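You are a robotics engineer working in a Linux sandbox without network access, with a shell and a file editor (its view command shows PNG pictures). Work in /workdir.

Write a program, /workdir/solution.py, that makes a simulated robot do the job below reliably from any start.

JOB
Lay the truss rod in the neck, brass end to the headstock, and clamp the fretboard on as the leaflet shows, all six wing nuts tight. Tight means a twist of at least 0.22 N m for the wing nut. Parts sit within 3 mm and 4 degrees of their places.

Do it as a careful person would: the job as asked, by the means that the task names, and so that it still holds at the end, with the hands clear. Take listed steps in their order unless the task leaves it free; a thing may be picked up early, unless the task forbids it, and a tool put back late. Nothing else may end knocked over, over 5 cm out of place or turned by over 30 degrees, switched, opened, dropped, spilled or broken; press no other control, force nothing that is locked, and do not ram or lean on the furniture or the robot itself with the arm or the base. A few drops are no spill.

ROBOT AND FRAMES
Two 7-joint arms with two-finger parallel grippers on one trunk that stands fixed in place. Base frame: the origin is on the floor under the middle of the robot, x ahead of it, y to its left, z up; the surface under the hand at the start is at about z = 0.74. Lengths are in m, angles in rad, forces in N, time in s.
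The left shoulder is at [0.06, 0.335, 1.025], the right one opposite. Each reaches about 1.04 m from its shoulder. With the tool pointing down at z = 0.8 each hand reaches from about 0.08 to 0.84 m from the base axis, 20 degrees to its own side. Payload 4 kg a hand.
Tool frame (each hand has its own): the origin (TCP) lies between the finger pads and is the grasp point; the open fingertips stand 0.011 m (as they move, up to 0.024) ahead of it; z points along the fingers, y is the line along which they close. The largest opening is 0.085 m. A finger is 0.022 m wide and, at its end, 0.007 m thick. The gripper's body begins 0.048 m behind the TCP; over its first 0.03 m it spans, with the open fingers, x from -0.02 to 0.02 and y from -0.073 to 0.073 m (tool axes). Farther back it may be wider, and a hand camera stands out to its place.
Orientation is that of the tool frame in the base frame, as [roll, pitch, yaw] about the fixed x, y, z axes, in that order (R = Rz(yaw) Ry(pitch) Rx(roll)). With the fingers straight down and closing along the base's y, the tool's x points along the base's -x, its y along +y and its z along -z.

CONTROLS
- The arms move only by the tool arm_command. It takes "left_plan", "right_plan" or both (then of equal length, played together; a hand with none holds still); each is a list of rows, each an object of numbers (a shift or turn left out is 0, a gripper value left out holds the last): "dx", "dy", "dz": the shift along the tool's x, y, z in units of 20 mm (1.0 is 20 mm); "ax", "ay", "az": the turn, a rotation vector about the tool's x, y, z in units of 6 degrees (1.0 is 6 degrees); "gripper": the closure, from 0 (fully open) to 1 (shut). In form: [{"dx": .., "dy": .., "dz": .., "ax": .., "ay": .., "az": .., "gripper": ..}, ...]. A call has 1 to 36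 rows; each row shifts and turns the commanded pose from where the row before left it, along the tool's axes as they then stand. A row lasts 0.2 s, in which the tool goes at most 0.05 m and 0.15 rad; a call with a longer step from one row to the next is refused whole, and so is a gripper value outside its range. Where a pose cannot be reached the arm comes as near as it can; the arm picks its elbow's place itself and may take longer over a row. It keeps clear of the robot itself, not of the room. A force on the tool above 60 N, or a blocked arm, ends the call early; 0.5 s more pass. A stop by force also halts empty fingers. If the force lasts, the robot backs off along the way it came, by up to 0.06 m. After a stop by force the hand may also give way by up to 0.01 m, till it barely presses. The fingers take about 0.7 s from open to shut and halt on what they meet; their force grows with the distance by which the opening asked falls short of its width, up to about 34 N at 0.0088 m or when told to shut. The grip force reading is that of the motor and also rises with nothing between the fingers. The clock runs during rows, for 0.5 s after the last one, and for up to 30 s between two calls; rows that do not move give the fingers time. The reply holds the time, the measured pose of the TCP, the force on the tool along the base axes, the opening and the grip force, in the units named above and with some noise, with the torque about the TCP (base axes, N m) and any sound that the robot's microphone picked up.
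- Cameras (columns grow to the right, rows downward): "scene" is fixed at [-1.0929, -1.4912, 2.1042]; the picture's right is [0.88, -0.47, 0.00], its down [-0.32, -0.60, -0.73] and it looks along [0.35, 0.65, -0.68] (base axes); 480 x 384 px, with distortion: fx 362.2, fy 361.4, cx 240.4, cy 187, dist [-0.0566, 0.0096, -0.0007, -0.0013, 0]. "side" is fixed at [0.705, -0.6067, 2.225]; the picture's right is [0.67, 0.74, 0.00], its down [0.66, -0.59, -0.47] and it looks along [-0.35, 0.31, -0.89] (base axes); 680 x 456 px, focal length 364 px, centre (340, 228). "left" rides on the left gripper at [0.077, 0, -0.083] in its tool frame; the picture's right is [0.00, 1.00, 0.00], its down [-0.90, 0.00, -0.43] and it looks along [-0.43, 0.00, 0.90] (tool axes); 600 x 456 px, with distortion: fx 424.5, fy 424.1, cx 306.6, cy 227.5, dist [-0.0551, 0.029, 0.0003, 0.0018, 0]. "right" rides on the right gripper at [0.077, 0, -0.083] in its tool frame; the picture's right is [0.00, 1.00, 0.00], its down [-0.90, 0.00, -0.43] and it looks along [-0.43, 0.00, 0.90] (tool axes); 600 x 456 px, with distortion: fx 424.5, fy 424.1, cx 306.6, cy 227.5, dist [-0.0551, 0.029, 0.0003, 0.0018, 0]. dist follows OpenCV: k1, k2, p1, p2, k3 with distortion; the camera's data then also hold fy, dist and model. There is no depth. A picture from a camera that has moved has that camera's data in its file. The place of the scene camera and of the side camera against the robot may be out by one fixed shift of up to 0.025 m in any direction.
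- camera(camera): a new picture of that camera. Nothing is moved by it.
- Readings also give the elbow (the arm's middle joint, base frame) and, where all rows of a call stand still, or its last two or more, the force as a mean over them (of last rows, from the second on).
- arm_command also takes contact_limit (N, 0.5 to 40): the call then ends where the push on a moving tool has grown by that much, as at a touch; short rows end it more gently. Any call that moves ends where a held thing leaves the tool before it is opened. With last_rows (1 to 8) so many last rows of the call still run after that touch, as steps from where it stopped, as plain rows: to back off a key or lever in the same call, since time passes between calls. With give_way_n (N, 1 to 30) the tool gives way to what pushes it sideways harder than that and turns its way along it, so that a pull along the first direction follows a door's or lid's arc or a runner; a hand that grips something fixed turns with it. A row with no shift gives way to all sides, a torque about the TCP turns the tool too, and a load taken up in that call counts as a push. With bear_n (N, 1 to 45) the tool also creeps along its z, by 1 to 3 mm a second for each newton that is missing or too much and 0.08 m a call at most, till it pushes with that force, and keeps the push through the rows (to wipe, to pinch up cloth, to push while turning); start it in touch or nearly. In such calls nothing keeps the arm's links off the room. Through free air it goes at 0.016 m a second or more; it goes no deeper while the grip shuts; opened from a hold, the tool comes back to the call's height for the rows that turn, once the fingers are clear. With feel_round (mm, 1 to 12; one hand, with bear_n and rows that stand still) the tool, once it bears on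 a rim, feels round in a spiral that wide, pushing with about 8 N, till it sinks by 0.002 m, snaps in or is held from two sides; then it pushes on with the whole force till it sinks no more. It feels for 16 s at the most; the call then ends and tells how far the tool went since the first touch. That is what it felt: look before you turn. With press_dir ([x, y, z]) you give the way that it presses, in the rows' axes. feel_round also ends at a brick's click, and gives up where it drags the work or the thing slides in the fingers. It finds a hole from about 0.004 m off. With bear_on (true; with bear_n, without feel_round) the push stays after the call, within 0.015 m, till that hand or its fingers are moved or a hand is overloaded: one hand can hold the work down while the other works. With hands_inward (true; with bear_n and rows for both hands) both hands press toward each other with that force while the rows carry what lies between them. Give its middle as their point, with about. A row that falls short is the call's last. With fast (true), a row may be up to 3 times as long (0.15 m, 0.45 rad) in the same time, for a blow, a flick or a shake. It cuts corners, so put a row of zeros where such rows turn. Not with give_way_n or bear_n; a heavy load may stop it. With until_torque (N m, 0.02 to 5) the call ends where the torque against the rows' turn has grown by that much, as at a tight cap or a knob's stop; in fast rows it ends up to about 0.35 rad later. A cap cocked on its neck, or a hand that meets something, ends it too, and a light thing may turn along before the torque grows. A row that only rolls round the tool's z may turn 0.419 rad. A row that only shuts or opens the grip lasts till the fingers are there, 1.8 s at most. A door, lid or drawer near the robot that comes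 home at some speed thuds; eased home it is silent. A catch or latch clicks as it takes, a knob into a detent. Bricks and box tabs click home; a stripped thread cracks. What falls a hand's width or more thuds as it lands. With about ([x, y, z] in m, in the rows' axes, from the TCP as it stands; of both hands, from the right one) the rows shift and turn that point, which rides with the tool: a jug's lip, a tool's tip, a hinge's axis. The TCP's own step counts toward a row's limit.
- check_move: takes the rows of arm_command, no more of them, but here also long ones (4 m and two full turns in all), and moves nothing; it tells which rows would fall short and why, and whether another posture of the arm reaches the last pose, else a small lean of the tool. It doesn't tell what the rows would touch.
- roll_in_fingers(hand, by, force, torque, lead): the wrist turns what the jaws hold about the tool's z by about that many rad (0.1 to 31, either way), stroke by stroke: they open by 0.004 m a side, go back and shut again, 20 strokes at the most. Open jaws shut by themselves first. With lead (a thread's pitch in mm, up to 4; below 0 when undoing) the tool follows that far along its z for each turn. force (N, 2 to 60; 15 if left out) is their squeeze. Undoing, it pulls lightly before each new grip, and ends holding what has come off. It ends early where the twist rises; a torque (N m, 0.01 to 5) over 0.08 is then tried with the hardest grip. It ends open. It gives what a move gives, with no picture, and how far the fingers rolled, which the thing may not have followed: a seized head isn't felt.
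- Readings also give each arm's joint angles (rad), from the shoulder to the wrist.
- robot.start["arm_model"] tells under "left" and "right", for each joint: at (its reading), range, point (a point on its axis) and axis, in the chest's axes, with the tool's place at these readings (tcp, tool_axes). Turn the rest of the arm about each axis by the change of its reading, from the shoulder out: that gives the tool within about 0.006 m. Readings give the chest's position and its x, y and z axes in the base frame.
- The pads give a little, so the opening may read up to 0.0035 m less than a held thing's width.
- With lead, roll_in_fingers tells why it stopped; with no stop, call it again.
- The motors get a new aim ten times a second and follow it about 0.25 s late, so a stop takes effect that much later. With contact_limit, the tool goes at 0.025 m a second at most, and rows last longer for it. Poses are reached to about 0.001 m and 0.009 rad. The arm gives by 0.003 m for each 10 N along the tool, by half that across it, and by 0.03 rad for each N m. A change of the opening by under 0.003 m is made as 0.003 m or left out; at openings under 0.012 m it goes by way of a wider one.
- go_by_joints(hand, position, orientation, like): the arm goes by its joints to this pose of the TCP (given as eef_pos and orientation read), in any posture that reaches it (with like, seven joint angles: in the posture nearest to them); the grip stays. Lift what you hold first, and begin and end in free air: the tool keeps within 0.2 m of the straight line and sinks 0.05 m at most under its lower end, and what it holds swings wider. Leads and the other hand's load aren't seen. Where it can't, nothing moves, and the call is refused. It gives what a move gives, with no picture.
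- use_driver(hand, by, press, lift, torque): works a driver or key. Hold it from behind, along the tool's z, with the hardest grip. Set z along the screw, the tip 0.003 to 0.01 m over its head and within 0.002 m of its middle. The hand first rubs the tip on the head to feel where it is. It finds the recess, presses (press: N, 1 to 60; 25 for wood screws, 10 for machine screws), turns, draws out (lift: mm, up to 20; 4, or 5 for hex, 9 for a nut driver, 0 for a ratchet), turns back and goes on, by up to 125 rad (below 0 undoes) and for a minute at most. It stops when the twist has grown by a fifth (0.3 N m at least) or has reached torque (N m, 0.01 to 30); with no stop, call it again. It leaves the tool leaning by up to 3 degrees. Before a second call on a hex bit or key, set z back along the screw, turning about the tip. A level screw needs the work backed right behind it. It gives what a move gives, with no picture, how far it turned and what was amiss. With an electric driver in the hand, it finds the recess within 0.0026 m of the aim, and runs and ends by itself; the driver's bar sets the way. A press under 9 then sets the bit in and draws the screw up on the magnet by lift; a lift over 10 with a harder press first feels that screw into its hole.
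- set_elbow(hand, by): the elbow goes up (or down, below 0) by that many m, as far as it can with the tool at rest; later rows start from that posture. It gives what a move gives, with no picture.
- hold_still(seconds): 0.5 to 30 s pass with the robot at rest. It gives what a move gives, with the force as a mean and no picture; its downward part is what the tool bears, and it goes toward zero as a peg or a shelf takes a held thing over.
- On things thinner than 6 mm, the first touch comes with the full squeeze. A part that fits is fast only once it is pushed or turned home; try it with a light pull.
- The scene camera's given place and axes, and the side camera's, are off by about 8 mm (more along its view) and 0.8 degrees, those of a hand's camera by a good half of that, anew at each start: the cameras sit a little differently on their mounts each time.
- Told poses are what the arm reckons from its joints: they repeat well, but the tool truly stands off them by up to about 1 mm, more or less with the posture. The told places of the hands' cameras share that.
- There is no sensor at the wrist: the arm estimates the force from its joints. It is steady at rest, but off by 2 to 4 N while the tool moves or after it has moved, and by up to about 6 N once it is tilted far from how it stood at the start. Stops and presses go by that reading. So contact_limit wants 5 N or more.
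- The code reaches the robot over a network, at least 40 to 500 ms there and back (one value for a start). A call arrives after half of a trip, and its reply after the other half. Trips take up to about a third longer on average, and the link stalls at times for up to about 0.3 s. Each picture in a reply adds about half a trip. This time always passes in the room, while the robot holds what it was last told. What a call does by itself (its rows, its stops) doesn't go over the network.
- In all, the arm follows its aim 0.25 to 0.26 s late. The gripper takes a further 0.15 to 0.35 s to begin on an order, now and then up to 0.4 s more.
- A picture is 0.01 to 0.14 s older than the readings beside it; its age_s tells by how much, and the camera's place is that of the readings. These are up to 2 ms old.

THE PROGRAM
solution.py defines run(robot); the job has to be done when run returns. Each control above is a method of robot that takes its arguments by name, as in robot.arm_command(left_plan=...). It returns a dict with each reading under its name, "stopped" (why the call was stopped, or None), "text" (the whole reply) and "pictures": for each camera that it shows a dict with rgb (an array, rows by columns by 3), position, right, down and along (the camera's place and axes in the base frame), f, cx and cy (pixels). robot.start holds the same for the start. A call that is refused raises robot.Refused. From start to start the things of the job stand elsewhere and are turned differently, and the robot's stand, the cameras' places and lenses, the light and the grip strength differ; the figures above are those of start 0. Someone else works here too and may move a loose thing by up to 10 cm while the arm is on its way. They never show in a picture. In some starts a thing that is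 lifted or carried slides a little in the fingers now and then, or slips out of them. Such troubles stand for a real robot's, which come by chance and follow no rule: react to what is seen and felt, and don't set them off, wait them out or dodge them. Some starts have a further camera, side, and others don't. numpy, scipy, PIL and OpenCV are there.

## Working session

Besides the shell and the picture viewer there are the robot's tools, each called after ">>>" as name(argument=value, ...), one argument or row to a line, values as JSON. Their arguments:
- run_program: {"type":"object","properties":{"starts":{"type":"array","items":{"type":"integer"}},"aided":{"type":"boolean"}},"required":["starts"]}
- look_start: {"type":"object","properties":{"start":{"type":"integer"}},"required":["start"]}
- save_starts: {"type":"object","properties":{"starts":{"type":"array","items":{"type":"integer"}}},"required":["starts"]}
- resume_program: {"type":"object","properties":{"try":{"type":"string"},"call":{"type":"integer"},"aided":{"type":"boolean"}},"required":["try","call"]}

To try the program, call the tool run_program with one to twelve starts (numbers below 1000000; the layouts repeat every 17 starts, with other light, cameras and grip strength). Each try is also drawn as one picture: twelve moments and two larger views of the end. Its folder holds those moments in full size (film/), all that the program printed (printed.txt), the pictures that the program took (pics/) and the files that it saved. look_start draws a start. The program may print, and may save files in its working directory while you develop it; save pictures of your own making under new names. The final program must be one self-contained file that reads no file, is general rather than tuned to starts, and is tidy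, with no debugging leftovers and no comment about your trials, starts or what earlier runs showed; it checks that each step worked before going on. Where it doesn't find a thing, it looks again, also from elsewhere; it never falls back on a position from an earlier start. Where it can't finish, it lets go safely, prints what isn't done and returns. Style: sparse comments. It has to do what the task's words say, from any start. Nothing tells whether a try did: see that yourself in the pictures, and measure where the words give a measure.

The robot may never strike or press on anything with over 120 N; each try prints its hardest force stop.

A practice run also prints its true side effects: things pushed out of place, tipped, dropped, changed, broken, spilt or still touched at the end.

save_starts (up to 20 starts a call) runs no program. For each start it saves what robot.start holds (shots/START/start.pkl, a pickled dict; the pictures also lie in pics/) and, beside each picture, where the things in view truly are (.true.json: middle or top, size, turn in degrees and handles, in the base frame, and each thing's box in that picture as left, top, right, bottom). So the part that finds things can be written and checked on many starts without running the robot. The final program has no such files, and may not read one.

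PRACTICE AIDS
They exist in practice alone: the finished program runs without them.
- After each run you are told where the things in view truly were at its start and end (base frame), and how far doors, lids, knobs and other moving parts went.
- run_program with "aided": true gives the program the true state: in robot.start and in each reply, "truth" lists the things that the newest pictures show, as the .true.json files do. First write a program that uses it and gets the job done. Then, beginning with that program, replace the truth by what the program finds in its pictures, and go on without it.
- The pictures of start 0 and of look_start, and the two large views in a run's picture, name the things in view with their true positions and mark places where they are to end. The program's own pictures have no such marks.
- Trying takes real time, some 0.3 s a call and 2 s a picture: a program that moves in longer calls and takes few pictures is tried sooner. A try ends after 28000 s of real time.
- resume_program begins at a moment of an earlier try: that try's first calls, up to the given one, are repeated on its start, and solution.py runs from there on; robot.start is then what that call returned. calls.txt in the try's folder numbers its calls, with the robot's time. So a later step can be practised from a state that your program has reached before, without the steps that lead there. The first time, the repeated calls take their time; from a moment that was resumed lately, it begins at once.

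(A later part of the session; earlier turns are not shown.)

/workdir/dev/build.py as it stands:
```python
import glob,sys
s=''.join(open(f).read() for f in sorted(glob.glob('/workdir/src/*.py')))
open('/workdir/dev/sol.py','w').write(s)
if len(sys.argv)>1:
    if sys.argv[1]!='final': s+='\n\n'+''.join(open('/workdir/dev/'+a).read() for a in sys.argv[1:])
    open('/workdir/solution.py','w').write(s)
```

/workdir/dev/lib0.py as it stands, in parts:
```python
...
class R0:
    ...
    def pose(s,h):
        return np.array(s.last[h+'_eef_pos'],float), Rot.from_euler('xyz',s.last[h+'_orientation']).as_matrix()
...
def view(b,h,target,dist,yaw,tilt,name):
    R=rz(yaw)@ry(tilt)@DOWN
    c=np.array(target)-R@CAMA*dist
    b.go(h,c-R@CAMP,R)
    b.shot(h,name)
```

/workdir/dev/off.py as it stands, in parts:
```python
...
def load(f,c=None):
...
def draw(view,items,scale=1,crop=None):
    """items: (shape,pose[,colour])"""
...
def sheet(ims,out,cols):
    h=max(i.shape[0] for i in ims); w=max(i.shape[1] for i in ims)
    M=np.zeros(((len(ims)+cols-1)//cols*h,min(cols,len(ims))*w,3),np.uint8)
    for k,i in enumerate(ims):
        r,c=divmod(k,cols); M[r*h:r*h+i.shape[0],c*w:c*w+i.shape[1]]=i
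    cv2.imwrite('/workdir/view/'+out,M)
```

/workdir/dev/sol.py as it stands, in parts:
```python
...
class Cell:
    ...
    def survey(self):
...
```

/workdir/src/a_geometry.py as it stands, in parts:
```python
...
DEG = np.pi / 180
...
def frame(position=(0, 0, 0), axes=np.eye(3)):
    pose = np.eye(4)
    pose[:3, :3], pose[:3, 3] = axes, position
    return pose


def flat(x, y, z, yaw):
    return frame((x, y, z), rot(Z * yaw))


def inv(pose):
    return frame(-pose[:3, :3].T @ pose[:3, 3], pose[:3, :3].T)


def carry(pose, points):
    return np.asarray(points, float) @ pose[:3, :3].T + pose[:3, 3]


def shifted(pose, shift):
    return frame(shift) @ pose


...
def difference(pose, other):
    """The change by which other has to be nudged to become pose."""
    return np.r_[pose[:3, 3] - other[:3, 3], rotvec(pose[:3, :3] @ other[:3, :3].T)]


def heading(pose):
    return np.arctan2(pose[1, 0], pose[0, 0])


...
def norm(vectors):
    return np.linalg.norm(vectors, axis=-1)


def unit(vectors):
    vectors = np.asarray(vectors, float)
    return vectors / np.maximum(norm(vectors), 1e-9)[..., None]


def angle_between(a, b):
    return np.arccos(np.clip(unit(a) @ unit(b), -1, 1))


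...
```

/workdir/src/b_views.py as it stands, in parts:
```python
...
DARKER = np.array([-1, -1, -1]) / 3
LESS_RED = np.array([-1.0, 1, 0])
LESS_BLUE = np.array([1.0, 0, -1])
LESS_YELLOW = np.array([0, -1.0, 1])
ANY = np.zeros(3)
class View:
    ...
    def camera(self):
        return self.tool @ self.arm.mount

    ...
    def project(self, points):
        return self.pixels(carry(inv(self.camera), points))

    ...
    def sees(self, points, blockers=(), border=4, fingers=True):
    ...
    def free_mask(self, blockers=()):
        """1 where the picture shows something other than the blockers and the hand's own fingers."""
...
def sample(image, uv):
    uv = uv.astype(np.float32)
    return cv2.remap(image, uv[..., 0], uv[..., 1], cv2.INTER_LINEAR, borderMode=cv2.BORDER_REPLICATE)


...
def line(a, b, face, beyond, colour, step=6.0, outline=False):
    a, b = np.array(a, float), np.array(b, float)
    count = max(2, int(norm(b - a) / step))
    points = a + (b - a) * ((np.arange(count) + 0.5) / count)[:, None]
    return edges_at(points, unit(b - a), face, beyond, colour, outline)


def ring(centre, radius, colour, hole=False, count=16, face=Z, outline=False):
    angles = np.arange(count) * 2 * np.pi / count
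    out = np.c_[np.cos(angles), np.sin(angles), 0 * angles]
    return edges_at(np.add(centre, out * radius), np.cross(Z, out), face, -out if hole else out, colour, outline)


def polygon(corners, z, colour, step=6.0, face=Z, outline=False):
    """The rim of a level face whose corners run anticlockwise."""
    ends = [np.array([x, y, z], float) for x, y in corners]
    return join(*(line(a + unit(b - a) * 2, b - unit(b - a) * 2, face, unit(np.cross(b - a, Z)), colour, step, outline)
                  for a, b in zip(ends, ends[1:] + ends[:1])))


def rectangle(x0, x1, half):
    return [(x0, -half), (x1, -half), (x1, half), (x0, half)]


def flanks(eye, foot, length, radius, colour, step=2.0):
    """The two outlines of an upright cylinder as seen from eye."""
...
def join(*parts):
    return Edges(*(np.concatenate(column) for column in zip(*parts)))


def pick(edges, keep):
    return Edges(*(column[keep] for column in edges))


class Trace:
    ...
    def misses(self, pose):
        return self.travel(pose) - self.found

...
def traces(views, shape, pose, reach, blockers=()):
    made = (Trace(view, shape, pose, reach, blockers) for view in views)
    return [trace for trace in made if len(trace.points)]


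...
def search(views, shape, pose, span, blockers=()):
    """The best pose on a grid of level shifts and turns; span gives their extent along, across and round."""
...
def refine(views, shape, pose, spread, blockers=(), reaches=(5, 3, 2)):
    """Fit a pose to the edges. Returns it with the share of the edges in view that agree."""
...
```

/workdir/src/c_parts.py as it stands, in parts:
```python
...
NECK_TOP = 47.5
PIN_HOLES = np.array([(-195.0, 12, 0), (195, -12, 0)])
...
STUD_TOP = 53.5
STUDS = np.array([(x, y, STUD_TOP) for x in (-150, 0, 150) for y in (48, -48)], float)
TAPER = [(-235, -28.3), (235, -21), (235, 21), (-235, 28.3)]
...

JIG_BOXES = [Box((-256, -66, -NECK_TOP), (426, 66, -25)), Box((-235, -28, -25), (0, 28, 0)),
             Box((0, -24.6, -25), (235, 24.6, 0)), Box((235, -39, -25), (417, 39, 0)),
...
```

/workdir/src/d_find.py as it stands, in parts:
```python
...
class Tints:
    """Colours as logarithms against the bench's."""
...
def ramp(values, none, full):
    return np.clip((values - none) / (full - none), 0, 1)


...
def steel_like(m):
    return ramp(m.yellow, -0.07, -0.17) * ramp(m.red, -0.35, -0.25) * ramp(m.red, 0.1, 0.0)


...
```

View /workdir/view/b.png

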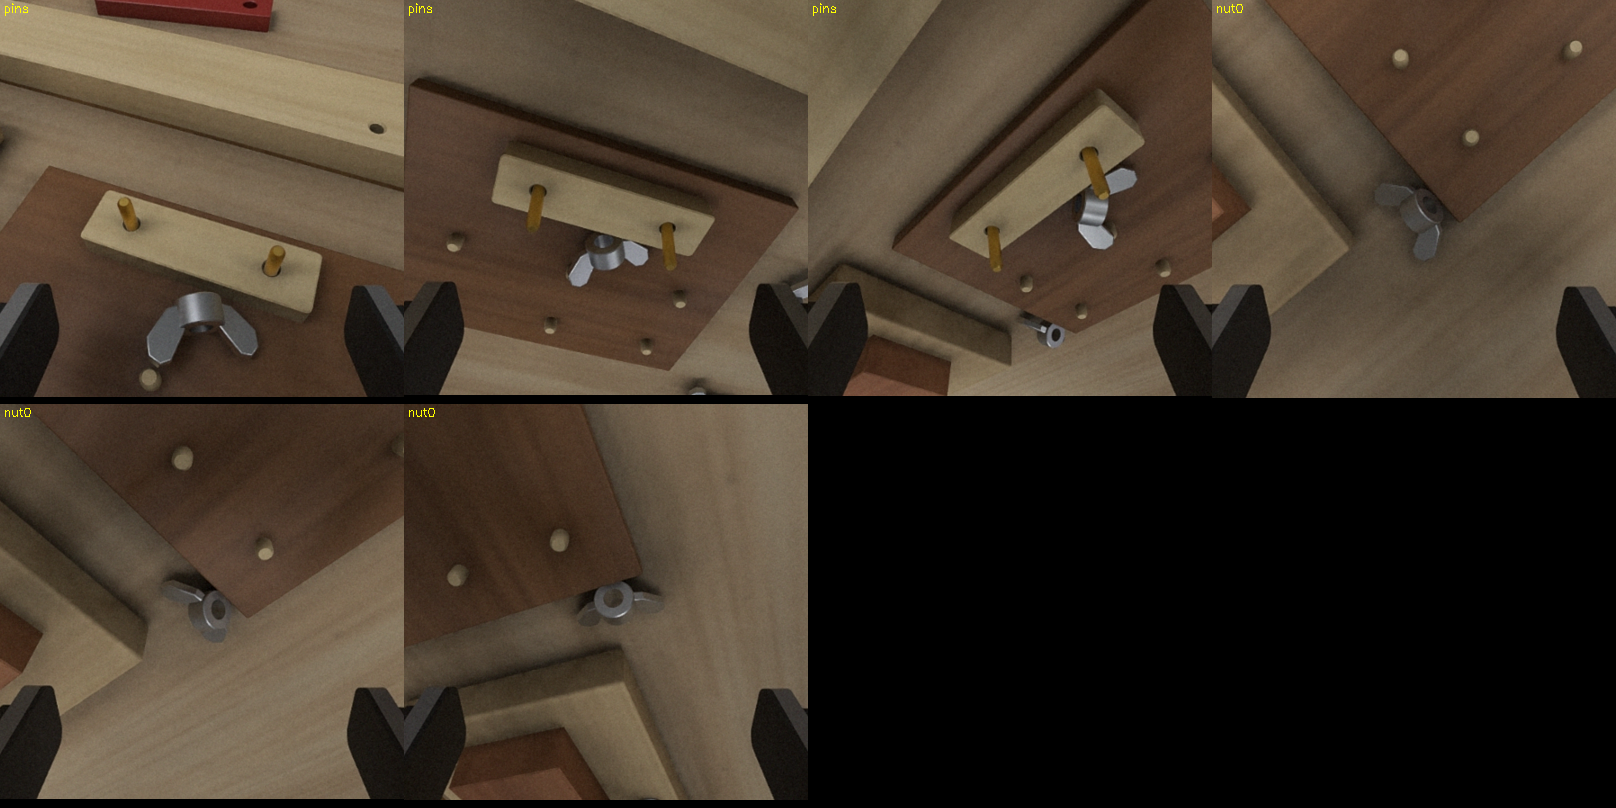

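View /workdir/view/a.png

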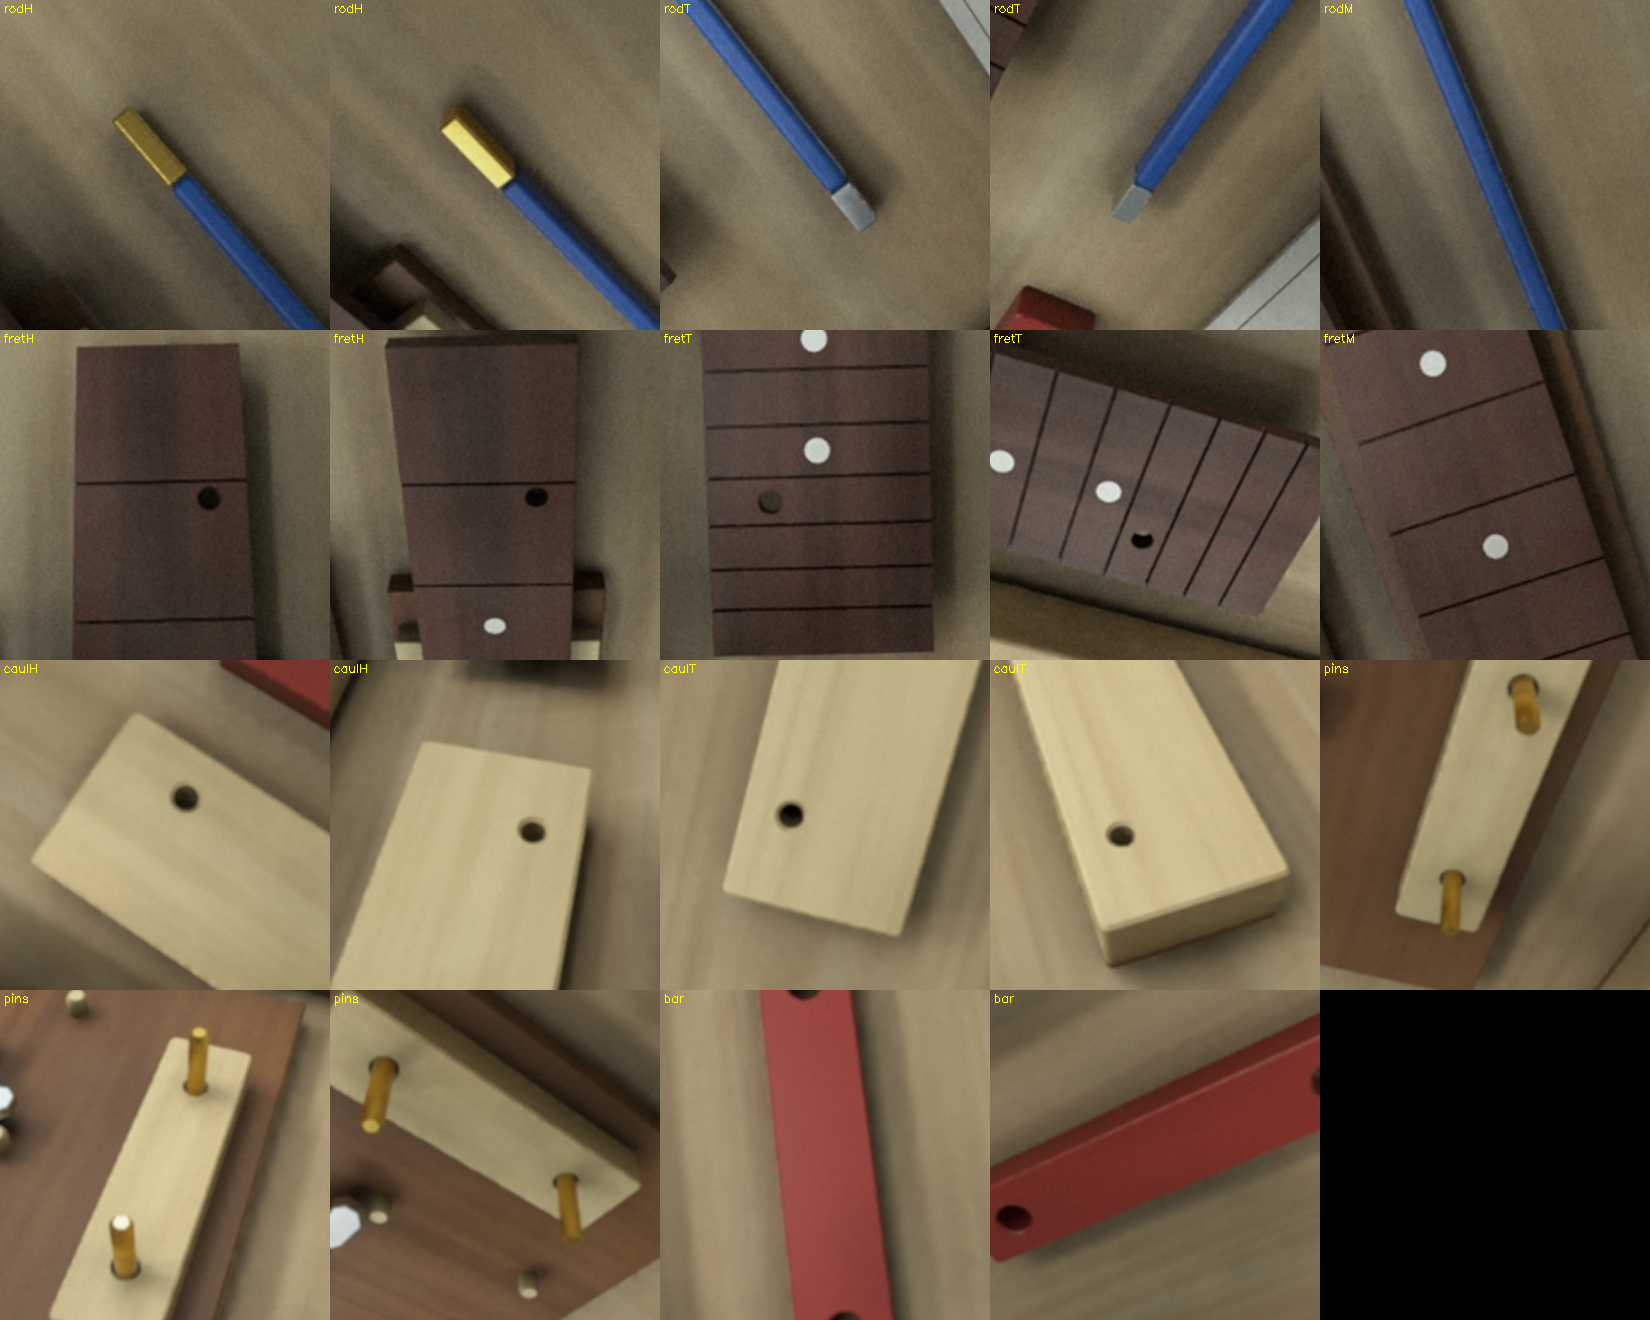

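```bash
cd /workdir; python3 - <<'E'
s=open('src/c_parts.py').read()
s+='''

def block(corners, height, top, sides, step=6.0):
    """The outline of a prism, with these colour changes at its upper and its lower rim."""
    return join(polygon(corners, 0, top, step, outline=True), polygon(corners, -height, sides, step, -Z, True))


def rod_edges(eye):
    across = unit((eye + Z * 4.5) * (0, 1, 1))
    parts = []
    for out in (np.cross(X, across), np.cross(across, X)):
        rim = np.sign(out) * (0, 1.5, 3) + out * 1.5 - Z * 4.5
        parts.append(line(rim - X * 196, rim + X * 186, across, out, LESS_BLUE, 5))
    return join(*parts, *(line((x, -1.6, 0), (x, 1.6, 0), Z, X * np.sign(x), colour, 0.5, outline)
                          for x, colour, outline in ((-212.5, ANY, False), (-200.5, LESS_BLUE, False),
                                                     (190.5, LESS_BLUE, False), (212.5, LESS_YELLOW, True))))


DOTS = [(x, 0) for x in (149.7, 89.6, 36.1, -11.6, -125.5, -155.6, -182.2)] + [(-73.5, 10), (-73.5, -10)]
FRETBOARD_EDGES = join(block(TAPER, 6, ANY, ANY, 12), *(ring((x, y, 0), 3.1, DARKER) for x, y in DOTS),
                       *(ring(hole, 2.9, ANY, hole=True) for hole in PIN_HOLES))
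CAUL_EDGES = join(polygon(rectangle(-220, 220, 25), 0, DARKER), *(ring(hole, 3.35, DARKER, hole=True, count=24) for hole in PIN_HOLES))
BAR_EDGES = join(block(rectangle(-62, 62, 12.5), 12, LESS_RED, LESS_RED, 3), *(ring((x, 0, 0), 4.85, DARKER, hole=True, count=24) for x in (-48, 48)))
BOARD_EDGES = join(block(rectangle(-85, 85, 70), 9, LESS_RED, LESS_RED), polygon([(-45, -60), (45, -60), (45, -36), (-45, -36)], 12, DARKER, 3))
'''
open('src/c_parts.py','w').write(s)
E
python3 dev/build.py
cat >> dev/off.py <<'E'
def groups(views,shape,pose,key,reach=4):
    G={}
    for t in traces(views,shape,pose,reach):
        m=t.misses(pose); P=carry(pose,t.points); 
        e=t.edges; out=np.where((((t.view.camera[:3,3]-P)@pose[:3,:3]*e.face).sum(1)>0)[:,None],e.beyond,e.face)
        g=((t.view.project(carry(pose,t.points+out*.1))-t.uv)*t.across).sum(1)*10
        for k in range(len(m)):
            if t.weight[k]>.5 and g[k]>.5*424/norm(P[k]-t.view.camera[:3,3]): G.setdefault(key(pick(e,k)),[]).append(-m[k]/g[k])
    return {k:(round(float(np.median(v)),2),len(v)) for k,v in sorted(G.items(),key=str) if len(v)>2}
E
cat > dev/t15.py <<'E'
from off import *
ims=[]
def I(v): return tuple(np.round(v).astype(int).tolist())
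for r in ('runs/010_start1','runs/010_start9'):
  for name,files,shape,key in (
   ('rod',['rodH','rodM','rodT'],rod_edges,lambda e:('side',int(np.sign(e.point[1])),e.point[2]>-4.5) if abs(e.along[0])>.8 else round(e.point[0])),
   ('fret',['fretH','fretM','fretT'],FRETBOARD_EDGES,lambda e:('dot',round(float(e.point[0]-3.1*e.beyond[0])),I(e.beyond)[0]) if e.colour.any() and abs(e.beyond[0])>.9 else 0 if e.colour.any() else ('rim',I(e.beyond),round(e.point[2]),round(e.point[0]/300)) if e.outline else ('hole',round(e.point[0]/195),I(e.beyond*.6))),
   ('caul',['caulH','caulT'],CAUL_EDGES,lambda e:('hole',round(e.point[0]/195),I(e.beyond*.6)) if min(norm(PIN_HOLES-e.point))<5 else I(e.beyond)),
   ('bar',['bar'],BAR_EDGES,lambda e:(I(e.beyond),round(e.point[2])) if e.outline else ('hole',round(e.point[0]/48),I(e.beyond*.6))),
   ('board',['pins'],BOARD_EDGES,lambda e:(I(e.beyond),round(e.point[2])))):
    vs=[];c=None
    for f in files: c,v,d=load(f'{r}/{f}.pkl',c); vs+=v
    if name=='board' and r[-1]=='9': vs=vs[1:]
    p=d['P'][name][0]
    if name=='rod': p=shifted(p,Z*2)
    p=search(vs,shape,p,(12,12,2*DEG)); p,sh=refine(vs,shape,p,(3,3,3,.002,.002,.02))
    print(name,p[:3,3],'%.2f %.2f'%(heading(p)/DEG,sh),'bench %.1f'%(d['jig'][2,3]-NECK_TOP),str(groups(vs,shape,p,key)).replace(' ','').replace('np.',''))
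    if r[-1]=='1':
        if name=='rod': ims+=[draw(v,[(shape,p)],4,(carry(p,(x,0,-4)),45)) for v,x in zip(vs[:2]+vs[3:],(200,200,-200,-200))]
        if name in('bar','board'): ims+=[draw(v,[(shape,p)],.8,(p[:3,3]+X*(30 if name=='board' else 0),225)) for v in vs[:2]]
sheet(ims,'a.png',4)
E
python3 dev/t15.py
```

```text
rod [749.67 330.05 749.24] 90.95 0.59 bench 739.0 {('side',-1,False_):(-0.29,78),('side',-1,True_):(-0.08,33),('side',1,False_):(-0.2,36),('side',1,True_):(-0.06,78),-200:(-0.38,12),-212:(-0.06,12),190:(-0.34,12),212:(-0.72,6)}
fret [678.2  370.84 762.12] 90.95 0.91 bench 739.0 {('dot',-12,-1):(0.04,3),('dot',-12,1):(-0.04,3),('dot',-126,-1):(0.11,6),('dot',-126,1):(-0.22,6),('dot',-156,-1):(0.03,6),('dot',-156,1):(-0.12,6),('dot',-182,-1):(0.1,6),('dot',-182,1):(-0.18,6),('dot',-74,-1):(0.1,6),('dot',-74,1):(-0.15,6),('dot',150,-1):(-0.21,6),('dot',150,1):(0.18,6),('dot',36,-1):(-0.05,3),('dot',36,1):(-0.0,3),('dot',90,-1):(-0.35,6),('dot',90,1):(0.55,3),('hole',-1,(-1,0,0)):(-0.13,6),('hole',-1,(0,-1,0)):(0.09,6),('hole',-1,(0,0,0)):(0.06,8),('hole',-1,(0,1,0)):(0.01,6),('hole',-1,(1,0,0)):(0.21,6),('hole',1,(-1,0,0)):(-0.2,6),('hole',1,(0,-1,0)):(-0.02,6),('hole',1,(0,0,0)):(0.05,8),('hole',1,(0,1,0)):(0.18,6),('hole',1,(1,0,0)):(0.34,6),('rim',(-1,0,0),0,-1):(-0.49,8),('rim',(0,-1,0),0,-1):(-0.13,7),('rim',(0,-1,0),0,0):(-0.05,29),('rim',(0,-1,0),0,1):(0.02,13),('rim',(0,1,0),0,-1):(-0.13,13),('rim',(0,1,0),0,0):(-0.05,18),('rim',(0,1,0),0,1):(0.03,14),('rim',(1,0,0),0,1):(0.69,3),0:(-0.02,134)}
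caul [ 681.98 -137.77  762.44] 88.72 0.96 bench 739.0 {('hole',-1,(-1,0,0)):(0.19,10),('hole',-1,(0,-1,0)):(0.06,10),('hole',-1,(0,0,0)):(0.21,8),('hole',-1,(0,1,0)):(0.18,10),('hole',-1,(1,0,0)):(0.21,10),('hole',1,(-1,0,0)):(0.27,10),('hole',1,(0,-1,0)):(0.2,10),('hole',1,(0,0,0)):(0.23,8),('hole',1,(0,1,0)):(0.06,10),('hole',1,(1,0,0)):(0.09,10),(-1,0,0):(-0.04,14),(0,-1,0):(-0.05,90),(0,1,0):(-0.06,89),(1,0,0):(0.03,14)}
bar [ 773.68 -172.3   751.39] 88.57 0.47 bench 739.0 {('hole',-1,(-1,0,0)):(-0.91,10),('hole',-1,(0,-1,0)):(0.02,10),('hole',-1,(0,0,0)):(0.06,8),('hole',-1,(0,1,0)):(0.18,10),('hole',-1,(1,0,0)):(0.63,10),('hole',1,(-1,0,0)):(1.01,10),('hole',1,(0,-1,0)):(-0.18,10),('hole',1,(0,0,0)):(-0.04,8),('hole',1,(0,1,0)):(0.28,10),('hole',1,(1,0,0)):(-1.08,10),((-1,0,0),0):(-0.14,14),((0,-1,0),0):(0.0,80),((0,1,0),0):(0.06,40),((1,0,0),0):(-0.2,14)}
board [ 534.16 -255.42  748.08] 94.31 0.79 bench 739.0 {((-1,0,0),0):(-0.15,40),((-1,0,0),12):(0.05,18),((0,-1,0),0):(-0.02,22),((0,-1,0),12):(0.04,84),((0,1,0),0):(-0.31,29),((0,1,0),12):(0.08,82),((1,0,0),0):(-0.07,35),((1,0,0),12):(0.04,16)}
rod [751.69 133.81 749.85] 92.59 0.64 bench 740.8 {('side',-1,False_):(-1.1,66),('side',-1,True_):(-0.2,57),('side',1,False_):(-0.33,54),('side',1,True_):(-0.06,71),-200:(-1.26,12),-212:(-0.49,12),190:(-0.14,12),212:(0.08,12)}
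fret [683.39 141.37 763.43] 88.40 0.79 bench 740.8 {('dot',-12,-1):(-0.05,3),('dot',-12,1):(0.07,3),('dot',-126,-1):(0.02,6),('dot',-126,1):(-0.04,6),('dot',-156,-1):(-0.01,6),('dot',-156,1):(-0.05,6),('dot',-182,-1):(0.08,6),('dot',-182,1):(-0.15,6),('dot',-74,-1):(-0.09,12),('dot',-74,1):(0.11,12),('dot',150,-1):(0.24,6),('dot',150,1):(-0.22,6),('dot',36,-1):(-0.07,6),('dot',36,1):(0.14,6),('dot',90,-1):(-0.0,3),('dot',90,1):(0.13,3),('hole',-1,(-1,0,0)):(-0.18,6),('hole',-1,(0,-1,0)):(0.16,6),('hole',-1,(0,0,0)):(0.02,8),('hole',-1,(0,1,0)):(-0.01,6),('hole',-1,(1,0,0)):(0.27,6),('hole',1,(-1,0,0)):(0.47,6),('hole',1,(0,-1,0)):(0.22,6),('hole',1,(0,0,0)):(0.06,8),('hole',1,(0,1,0)):(0.04,6),('hole',1,(1,0,0)):(-0.3,6),('rim',(-1,0,0),0,-1):(-0.49,8),('rim',(0,-1,0),0,-1):(0.11,13),('rim',(0,-1,0),0,0):(-0.17,35),('rim',(0,-1,0),0,1):(-0.1,13),('rim',(0,1,0),0,-1):(-0.01,7),('rim',(0,1,0),0,0):(0.0,11),('rim',(0,1,0),0,1):(-0.53,6),('rim',(1,0,0),0,1):(-0.65,3),0:(-0.02,160)}
caul [ 684.66 -334.08  763.33] 89.92 1.00 bench 740.8 {('hole',-1,(-1,0,0)):(0.24,10),('hole',-1,(0,-1,0)):(0.26,10),('hole',-1,(0,0,0)):(0.17,8),('hole',-1,(0,1,0)):(-0.03,10),('hole',-1,(1,0,0)):(0.02,10),('hole',1,(-1,0,0)):(-0.01,10),('hole',1,(0,-1,0)):(0.05,10),('hole',1,(0,0,0)):(0.09,8),('hole',1,(0,1,0)):(0.09,10),('hole',1,(1,0,0)):(0.17,10),(-1,0,0):(0.07,14),(0,-1,0):(-0.01,81),(0,1,0):(-0.01,96),(1,0,0):(0.05,14)}
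bar [ 917.22 -471.93  750.91] 74.33 0.52 bench 740.8 {('hole',-1,(-1,0,0)):(-0.51,10),('hole',-1,(0,-1,0)):(-0.35,10),('hole',-1,(0,0,0)):(0.02,8),('hole',-1,(0,1,0)):(0.08,10),('hole',-1,(1,0,0)):(0.41,10),('hole',1,(-1,0,0)):(0.59,10),('hole',1,(0,-1,0)):(-0.17,10),('hole',1,(0,0,0)):(-0.17,8),('hole',1,(0,1,0)):(0.13,10),('hole',1,(1,0,0)):(-0.7,10),((-1,0,0),0):(0.49,14),((0,-1,0),0):(-0.04,80),((1,0,0),0):(0.48,14)}
board [ 540.63 -473.65  749.02] 91.00 0.80 bench 740.8 {((-1,0,0),0):(-0.06,26),((-1,0,0),12):(-0.14,12),((0,-1,0),12):(0.18,56),((0,1,0),0):(-0.49,37),((0,1,0),12):(-0.11,50),((1,0,0),0):(0.02,40),((1,0,0),12):(0.35,12)}
```

View /workdir/view/a.png

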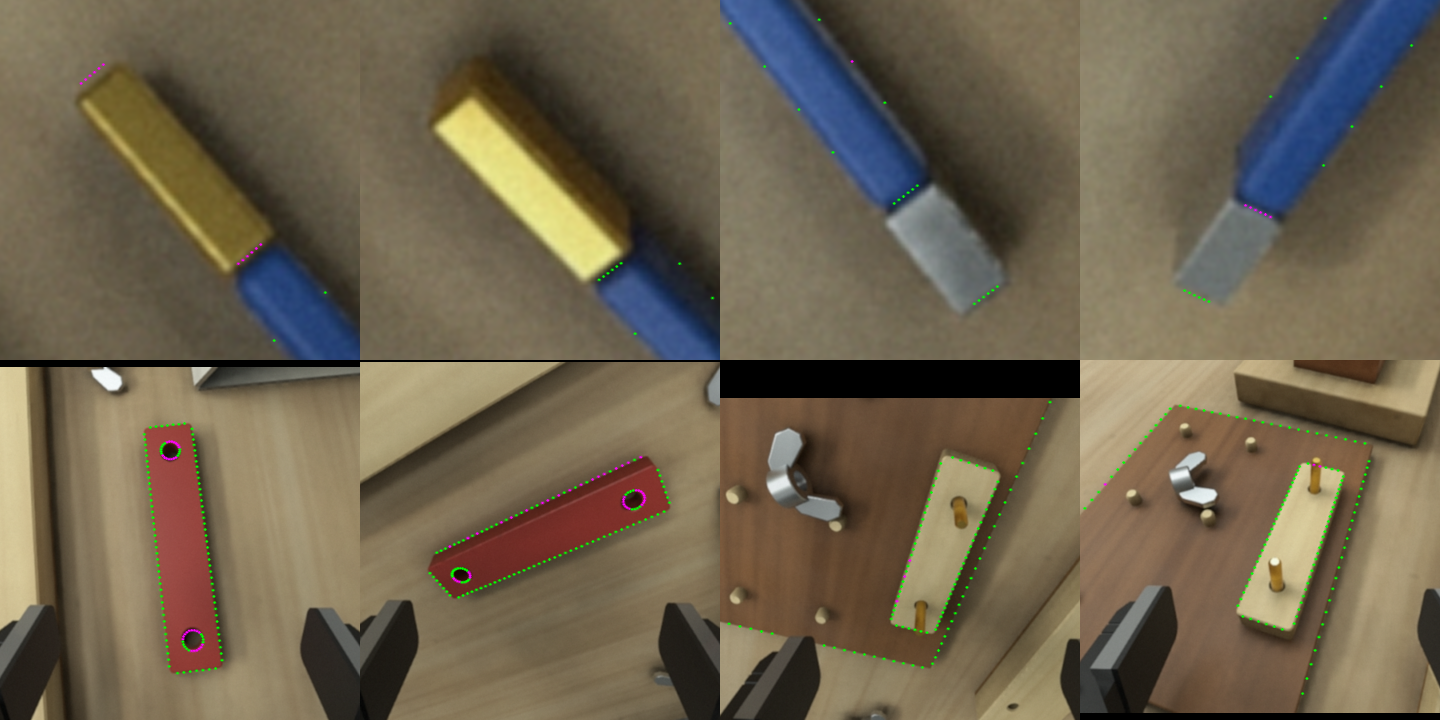

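```bash
cd /workdir; cat > dev/t16.py <<'E'
from off import *
ims=[]
for k in (5,8,14):
    c,vs,d=load(f'data/cal{k}.pkl'); jig=d['jig']; out=[];w=[]
    for s in STUDS:
        p=jig@frame(s)
        def shape(eye): return join(ring((0,0,0),3.3,ANY,count=24),flanks(eye,-Z*22,20,4,ANY))
        q=search(vs,shape,p,(2,2,0)); q,sh=refine(vs,shape,q,(2,2,2,0,0,0),reaches=(4,3,2)); out.append(np.r_[(inv(jig)@q)[:3,3],sh])
        sw=ring((0,0,0),8,ANY,count=32); p=jig@frame(s*(1,1,0)-Z*28); q,sh=refine(vs,sw,p,(2,2,4,0,0,0),reaches=(8,5,3,2)); w.append(np.r_[(inv(jig)@q)[:3,3],sh])
    print(k);print(np.c_[np.array(out),np.array(w)])
    if k==8:
        q=jig@frame(out[1][:3]); print(groups(vs,shape,q,lambda e:round(e.point[2]/40-.49)))
        for v in vs:
            if v.sees(q[None,:3,3],border=40)[0]: ims.append(draw(v,[(shape,q)],3,(q[:3,3]-Z*8,45)))
def ortho(views,pose,x0,x1,y0,y1,s):
    xs,ys=np.meshgrid(np.arange(x0,x1,1/s),np.arange(y1,y0,-1/s)); P=carry(pose,np.c_[xs.ravel(),ys.ravel(),0*xs.ravel()])
    im=sample(views.rgb,views.project(P).reshape(*xs.shape,2))[...,::-1].copy()
    for x in range(-(-x0//10)*10,x1,10): cv2.line(im,(int((x-x0)*s),0),(int((x-x0)*s),12 if x%50==0 else 5),(0,255,255),1)
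    for y in range(-(-y0//10)*10,y1,10): cv2.line(im,(0,int((y1-y)*s)),(12 if y%50==0 else 5,int((y1-y)*s)),(0,255,255),1)
    return im
sheet(ims,'a.png',6)
c,ov,d=load('runs/010_start1/survey.pkl'); _,vs,d=load('runs/010_start1/fretM.pkl',c); _,vh,_=load('runs/010_start1/fretH.pkl',c)
a=ortho(ov[0],flat(678.2,370.8,762,90.95*DEG),-200,200,-50,50,3); b=ortho(ov[3],flat(534.16,-255.4,760,94.3*DEG),-100,100,-80,80,3)
cv2.imwrite('view/b.png',np.vstack([a,np.hstack([b,cv2.resize(vh[1].rgb[...,::-1],(600,480))]),np.pad(cv2.imread('view/a.png')[:270],((0,0),(0,1200),(0,0)))[:,:1200]]))
E
python3 dev/t16.py
```

```text
5
[[-149.85   46.9    53.61    0.77 -149.89   46.47  -20.57    0.59]
 [-149.92  -47.04   53.4     0.73 -150.04  -46.69  -20.59    0.65]
 [  -0.39   46.76   54.18    0.88   -0.63   46.94  -20.34    0.69]
 [  -0.22  -46.77   53.43    0.8    -0.46  -46.93  -20.32    0.62]
 [ 150.15   46.85   53.71    0.73  149.72   46.83  -21.08    0.69]
 [ 149.77  -46.87   53.73    0.85  150.03  -47.09  -20.85    0.59]]
8
[[-149.95   46.8    53.44    0.9  -149.9    46.44  -20.69    0.58]
 [-149.93  -47.24   53.33    0.86 -150.11  -46.58  -20.5     0.64]
 [  -0.24   46.96   53.71    0.91   -0.47   46.95  -20.41    0.69]
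 [  -0.01  -47.41   53.5     0.3     0.49  -47.22  -22.23    0.6 ]
 [ 150.14   46.71   53.82    0.84  149.88   46.73  -21.06    0.61]
 [ 150.27  -47.2    53.63    0.81  150.03  -46.88  -21.13    0.61]]
{-1: (-0.11, 134), 0: (-0.13, 158)}
14
[[-149.92   46.83   53.55    0.82 -149.76   46.45  -20.46    0.59]
 [-150.    -47.09   53.11    0.75 -150.03  -46.76  -21.27    0.64]
 [  -0.03   46.99   53.66    0.92   -0.51   47.32  -21.32    0.67]
 [  -0.2   -47.14   53.43    0.65   -0.33  -46.86  -21.11    0.61]
 [ 150.28   46.71   53.92    0.79  149.96   46.77  -21.18    0.64]
 [ 150.46  -46.98   53.88    0.84  149.94  -47.08  -20.89    0.63]]
```

View /workdir/view/b.png

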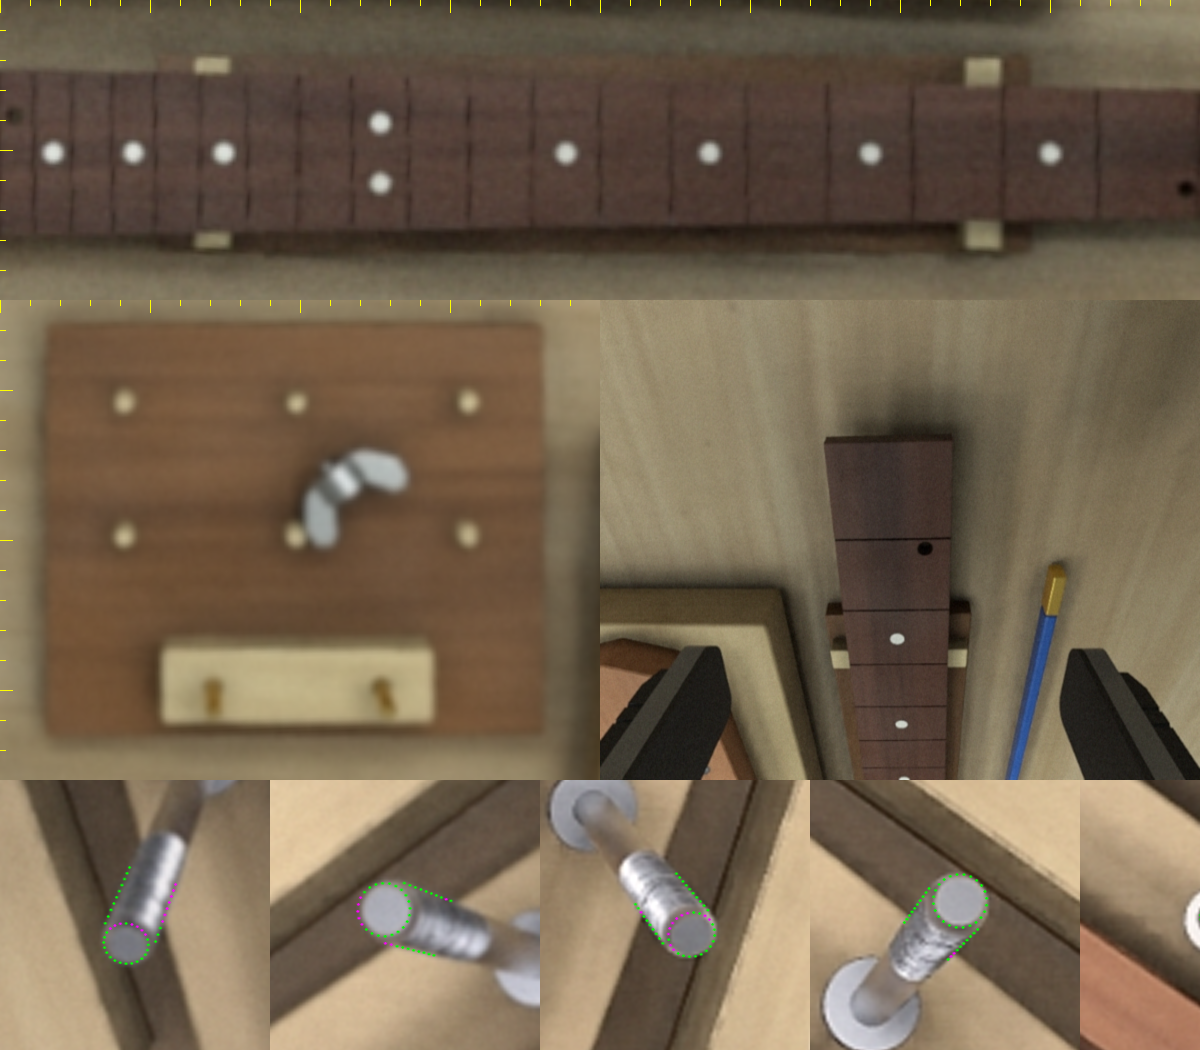

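```bash
cd /workdir; cat >> dev/off.py <<'E'
def ortho(view,pose,x0,x1,y0,y1,s,grid=10):
    xs,ys=np.meshgrid(np.arange(x0,x1,1/s),np.arange(y1,y0,-1/s)); P=carry(pose,np.c_[xs.ravel(),ys.ravel(),0*xs.ravel()])
    uv=view.project(P).reshape(*xs.shape,2).astype(np.float32)
    im=cv2.remap(view.rgb,uv[...,0],uv[...,1],cv2.INTER_CUBIC)[...,::-1].copy()
    for x in range(-(-x0//grid)*grid,x1,grid):
        for y in range(-(-y0//grid)*grid,y1,grid): cv2.circle(im,(int((x-x0)*s),int((y1-y)*s)),2 if x==0 or y==0 else 1,(0,0,255),-1)
    return im
E
python3 - <<'E'
s=open('/workdir/src/c_parts.py').read()
s=s.replace("(48, -48)","(47, -47)").replace("for x in (-48, 48)","for x in (-47, 47)").replace("(426, 66, -25)","(426, 66, -22)")
s=s.replace("(0, 1.5, 3) + out * 1.5","(0, 1, 2.5) + out * 2").replace("(-212.5, ANY, False), (-200.5, LESS_BLUE","(-212.3, ANY, False), (-199.8, LESS_BLUE").replace("(190.5, LESS_BLUE, False), (212.5,","(190.3, LESS_BLUE, False), (212.3,")
s+='''

# The wing nut's frame lies in the middle of its underside, with x along the wings.
WING = np.array([(8.5, 2.5), (11.5, 3.5), (19.5, 12.5), (19.5, 18), (16.5, 21), (13, 20.5), (7, 10)])
WING_HALF = 1.6
HUB, BORE, HUB_TOP = 8.5, 4.25, 10.0


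def nut_surface(step=1.6):
    """Evenly spread points on a wing nut with their normals."""
    grid = np.array(list(itertools.product(np.arange(-20, 21, step), np.arange(-20, 21, step)))) + step / 4
    spots = []
    for a, b in grid:
        if BORE < np.hypot(a, b) < HUB:
            spots += [(a, b, HUB_TOP, *Z), (a, b, 0, *-Z)]
        if cv2.pointPolygonTest(np.float32(WING), (abs(a), b), False) > 0 and (abs(a) > HUB or b > HUB_TOP):
            spots += [(a, s * WING_HALF, b, *(s * Y)) for s in (-1, 1)]
    for angle, z in itertools.product(np.linspace(0, 2 * np.pi, int(2 * np.pi * HUB / step), False), np.arange(step / 2, HUB_TOP, step)):
        out = np.array([np.cos(angle), np.sin(angle), 0])
        spots.append((*(out * HUB + Z * z), *out))
    for (a, b), s, y in itertools.product(zip(WING, WING[1:]), (-1, 1), (-step / 2, step / 2)):
        out = unit(b - a)[::-1] * (1, -1)
        spots += [(s * x, y, z, s * out[0], 0, out[1]) for x, z in np.linspace(a, b, round(norm(b - a) / step) + 1)[1:]]
    return np.hsplit(np.array(spots, np.float32), 2)


NUT_POINTS, NUT_NORMALS = nut_surface()
'''
open('/workdir/src/c_parts.py','w').write(s)
s=open('/workdir/src/d_find.py').read()
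s+='''

def steel_maps(views, blockers=()):
    """For each view +1 where it shows bare steel, -1 where it does not and 0 where something is in the way."""
    return [(2 * steel_like(Tints(cv2.GaussianBlur(v.image, (0, 0), 0.7))) - 1) * v.free_mask(blockers) for v in views]


def nut_scores(views, maps, places, axes):
    """How well nut poses explain the steel in the pictures. Faces that mirror the bench do not look like steel."""
    scores = 0
    for view, steel in zip(views, maps):
        sight = np.einsum("ni,nij->nj", unit(view.camera[:3, 3] - places), axes)
        facing = sight @ NUT_NORMALS.T
        upward = 2 * facing * (axes[:, 2] @ NUT_NORMALS.T) - (sight * axes[:, 2]).sum(1)[:, None]
        weight = np.maximum(facing, 0) * ramp(upward, -0.25, 0.15)
        middle = places.mean(0)
        slopes = (view.project(middle + np.eye(3)) - view.project(middle - np.eye(3))) / 2
        uv = view.project(places)[:, None] + NUT_POINTS @ (axes.transpose(0, 2, 1) @ slopes)
        scores += (sample(steel, uv) * weight).sum(1)
    return scores / len(views)


def fit_nut(views, point, floor, blockers=()):
    """Search all poses of a wing nut about a point. Returns the best with its score."""
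    chance = np.random.default_rng(0)
    maps = steel_maps(views, blockers)
    turns = Rotation.from_quat(chance.normal(size=(3000, 4)))
    middles = point + chance.normal(size=(3000, 3)) * (2, 2, 4)
    for generation in range(14):
        width = 0.75 ** generation
        axes = turns.as_matrix()
        places = middles - 10 * axes[:, :, 2]
        blurred = [cv2.GaussianBlur(steel, (0, 0), 0.5 + 3 * width) for steel in maps]
        sunk = np.maximum(floor - 0.5 - places[:, 2] - (axes[:, 2] @ NUT_POINTS.T).min(1), 0)
        scores = nut_scores(views, blurred, places, axes) - 2 * sunk
        order = np.argsort(-scores)
        best = frame(places[order[0]], axes[order[0]]), scores[order[0]]
        parents = np.repeat(order[:max(10, int(150 * width))], 10 if generation < 5 else 20)
        steps = chance.normal(size=(len(parents), 6)) * width * (np.diff(parents, prepend=-1) == 0)[:, None]
        turns, middles = Rotation.from_rotvec(0.25 * steps[:, 3:]) * turns[parents], middles[parents] + 2.5 * steps[:, :3]
    return best
'''
open('/workdir/src/d_find.py','w').write(s)
E
python3 dev/build.py; cat > dev/t17.py <<'E'
from off import *
print(len(NUT_POINTS))
ims=[]
for r in ('runs/010_start1','runs/010_start9'):
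  for k in range(6):
    c,vs,d=load(f'{r}/nut{k}.pkl'); z=d['jig'][2,3]-NECK_TOP; t=time.time()
    p,s=fit_nut(vs,d['point'],z); p2,s2=fit_nut(vs[:2],d['point'],z)
    P=carry(p,NUT_POINTS); dd=difference(p2,p); 
    if norm(dd[3:])>2.5: dd=difference(p2@flat(0,0,0,np.pi),p)
    print(k,'%.1fs score %.0f %.0f'%(time.time()-t,s,s2),carry(p,(0,0,10.5)),'tilt %.0f roll %.0f low %.1f'%(angle_between(p[:3,2],Z)/DEG,np.arcsin(p[2,0])/DEG,P[:,2].min()-z),dd[:3],dd[3:]/DEG)
    up=1 if p[2,1]>0 else -1
    im=ortho(vs[0],p@frame(up*Y*WING_HALF,np.c_[X,Z,-Y]),-24,24,-4,25,9,5)
    for sx in(-1,1): cv2.polylines(im,[np.int32([((sx*x+24)*9,(25-y)*9) for x,y in WING])],False,(0,255,0),1)
    ims.append(im)
sheet(ims,'a.png',3)
E
python3 dev/t17.py
```

```text
642
0 1.1s score 121 132 [ 386.97 -269.22  747.72] tilt 96 roll -0 low 0.5 [-0.17 -0.32  0.02] [-3.22  0.83  0.13]
1 1.2s score 127 132 [ 381.57 -385.49  747.32] tilt 98 roll 1 low 0.2 [ 0.16 -0.25  0.1 ] [ 2.1  -1.09 -1.39]
2 1.1s score 127 130 [ 587.97 -412.13  746.88] tilt 94 roll 4 low -0.4 [-0.08 -0.12  0.02] [ 1.89  0.59 -0.29]
3 0.9s score 126 128 [ 516.22 -239.56  756.43] tilt 96 roll -4 low 9.1 [ 0.48 -0.03 -0.95] [ 1.7  -1.57  1.89]
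4 1.3s score 121 132 [746.79 -60.89 748.95] tilt 89 roll 27 low 0.5 [-0.24 -0.28  0.63] [-0.77  3.42  1.38]
5 1.3s score 128 131 [ 920.23 -141.42  747.63] tilt 98 roll -3 low 0.4 [-0.08  0.21  0.83] [-0.58 -2.21  0.71]
0 1.0s score 33 29 [ 484.75 -376.79  749.41] tilt 128 roll -2 low 0.9 [ 0.08 -0.03  0.49] [-1.15 -5.53  0.36]
1 1.0s score 123 131 [ 561.26 -483.63  755.73] tilt 96 roll 15 low 6.7 [-0.33  1.58  2.79] [ 7.22 -4.49  4.74]
2 0.9s score 130 134 [ 442.68 -602.45  748.38] tilt 100 roll -1 low -0.5 [-0.09  0.22  0.24] [-0.43  2.26 -0.27]
3 0.9s score 120 127 [ 850.13 -571.39  748.56] tilt 95 roll 3 low -0.6 [-0.13  0.33  0.35] [ 2.54  1.89 -0.38]
4 1.1s score 122 131 [ 720.36 -615.54  748.56] tilt 95 roll 1 low -0.5 [-0.51  0.23  0.27] [0.99 2.16 0.82]
5 1.3s score 122 127 [ 556.67 -596.25  748.6 ] tilt 95 roll 1 low -0.5 [ 0.07 -0.13 -0.67] [-0.66 -2.38  0.16]
```

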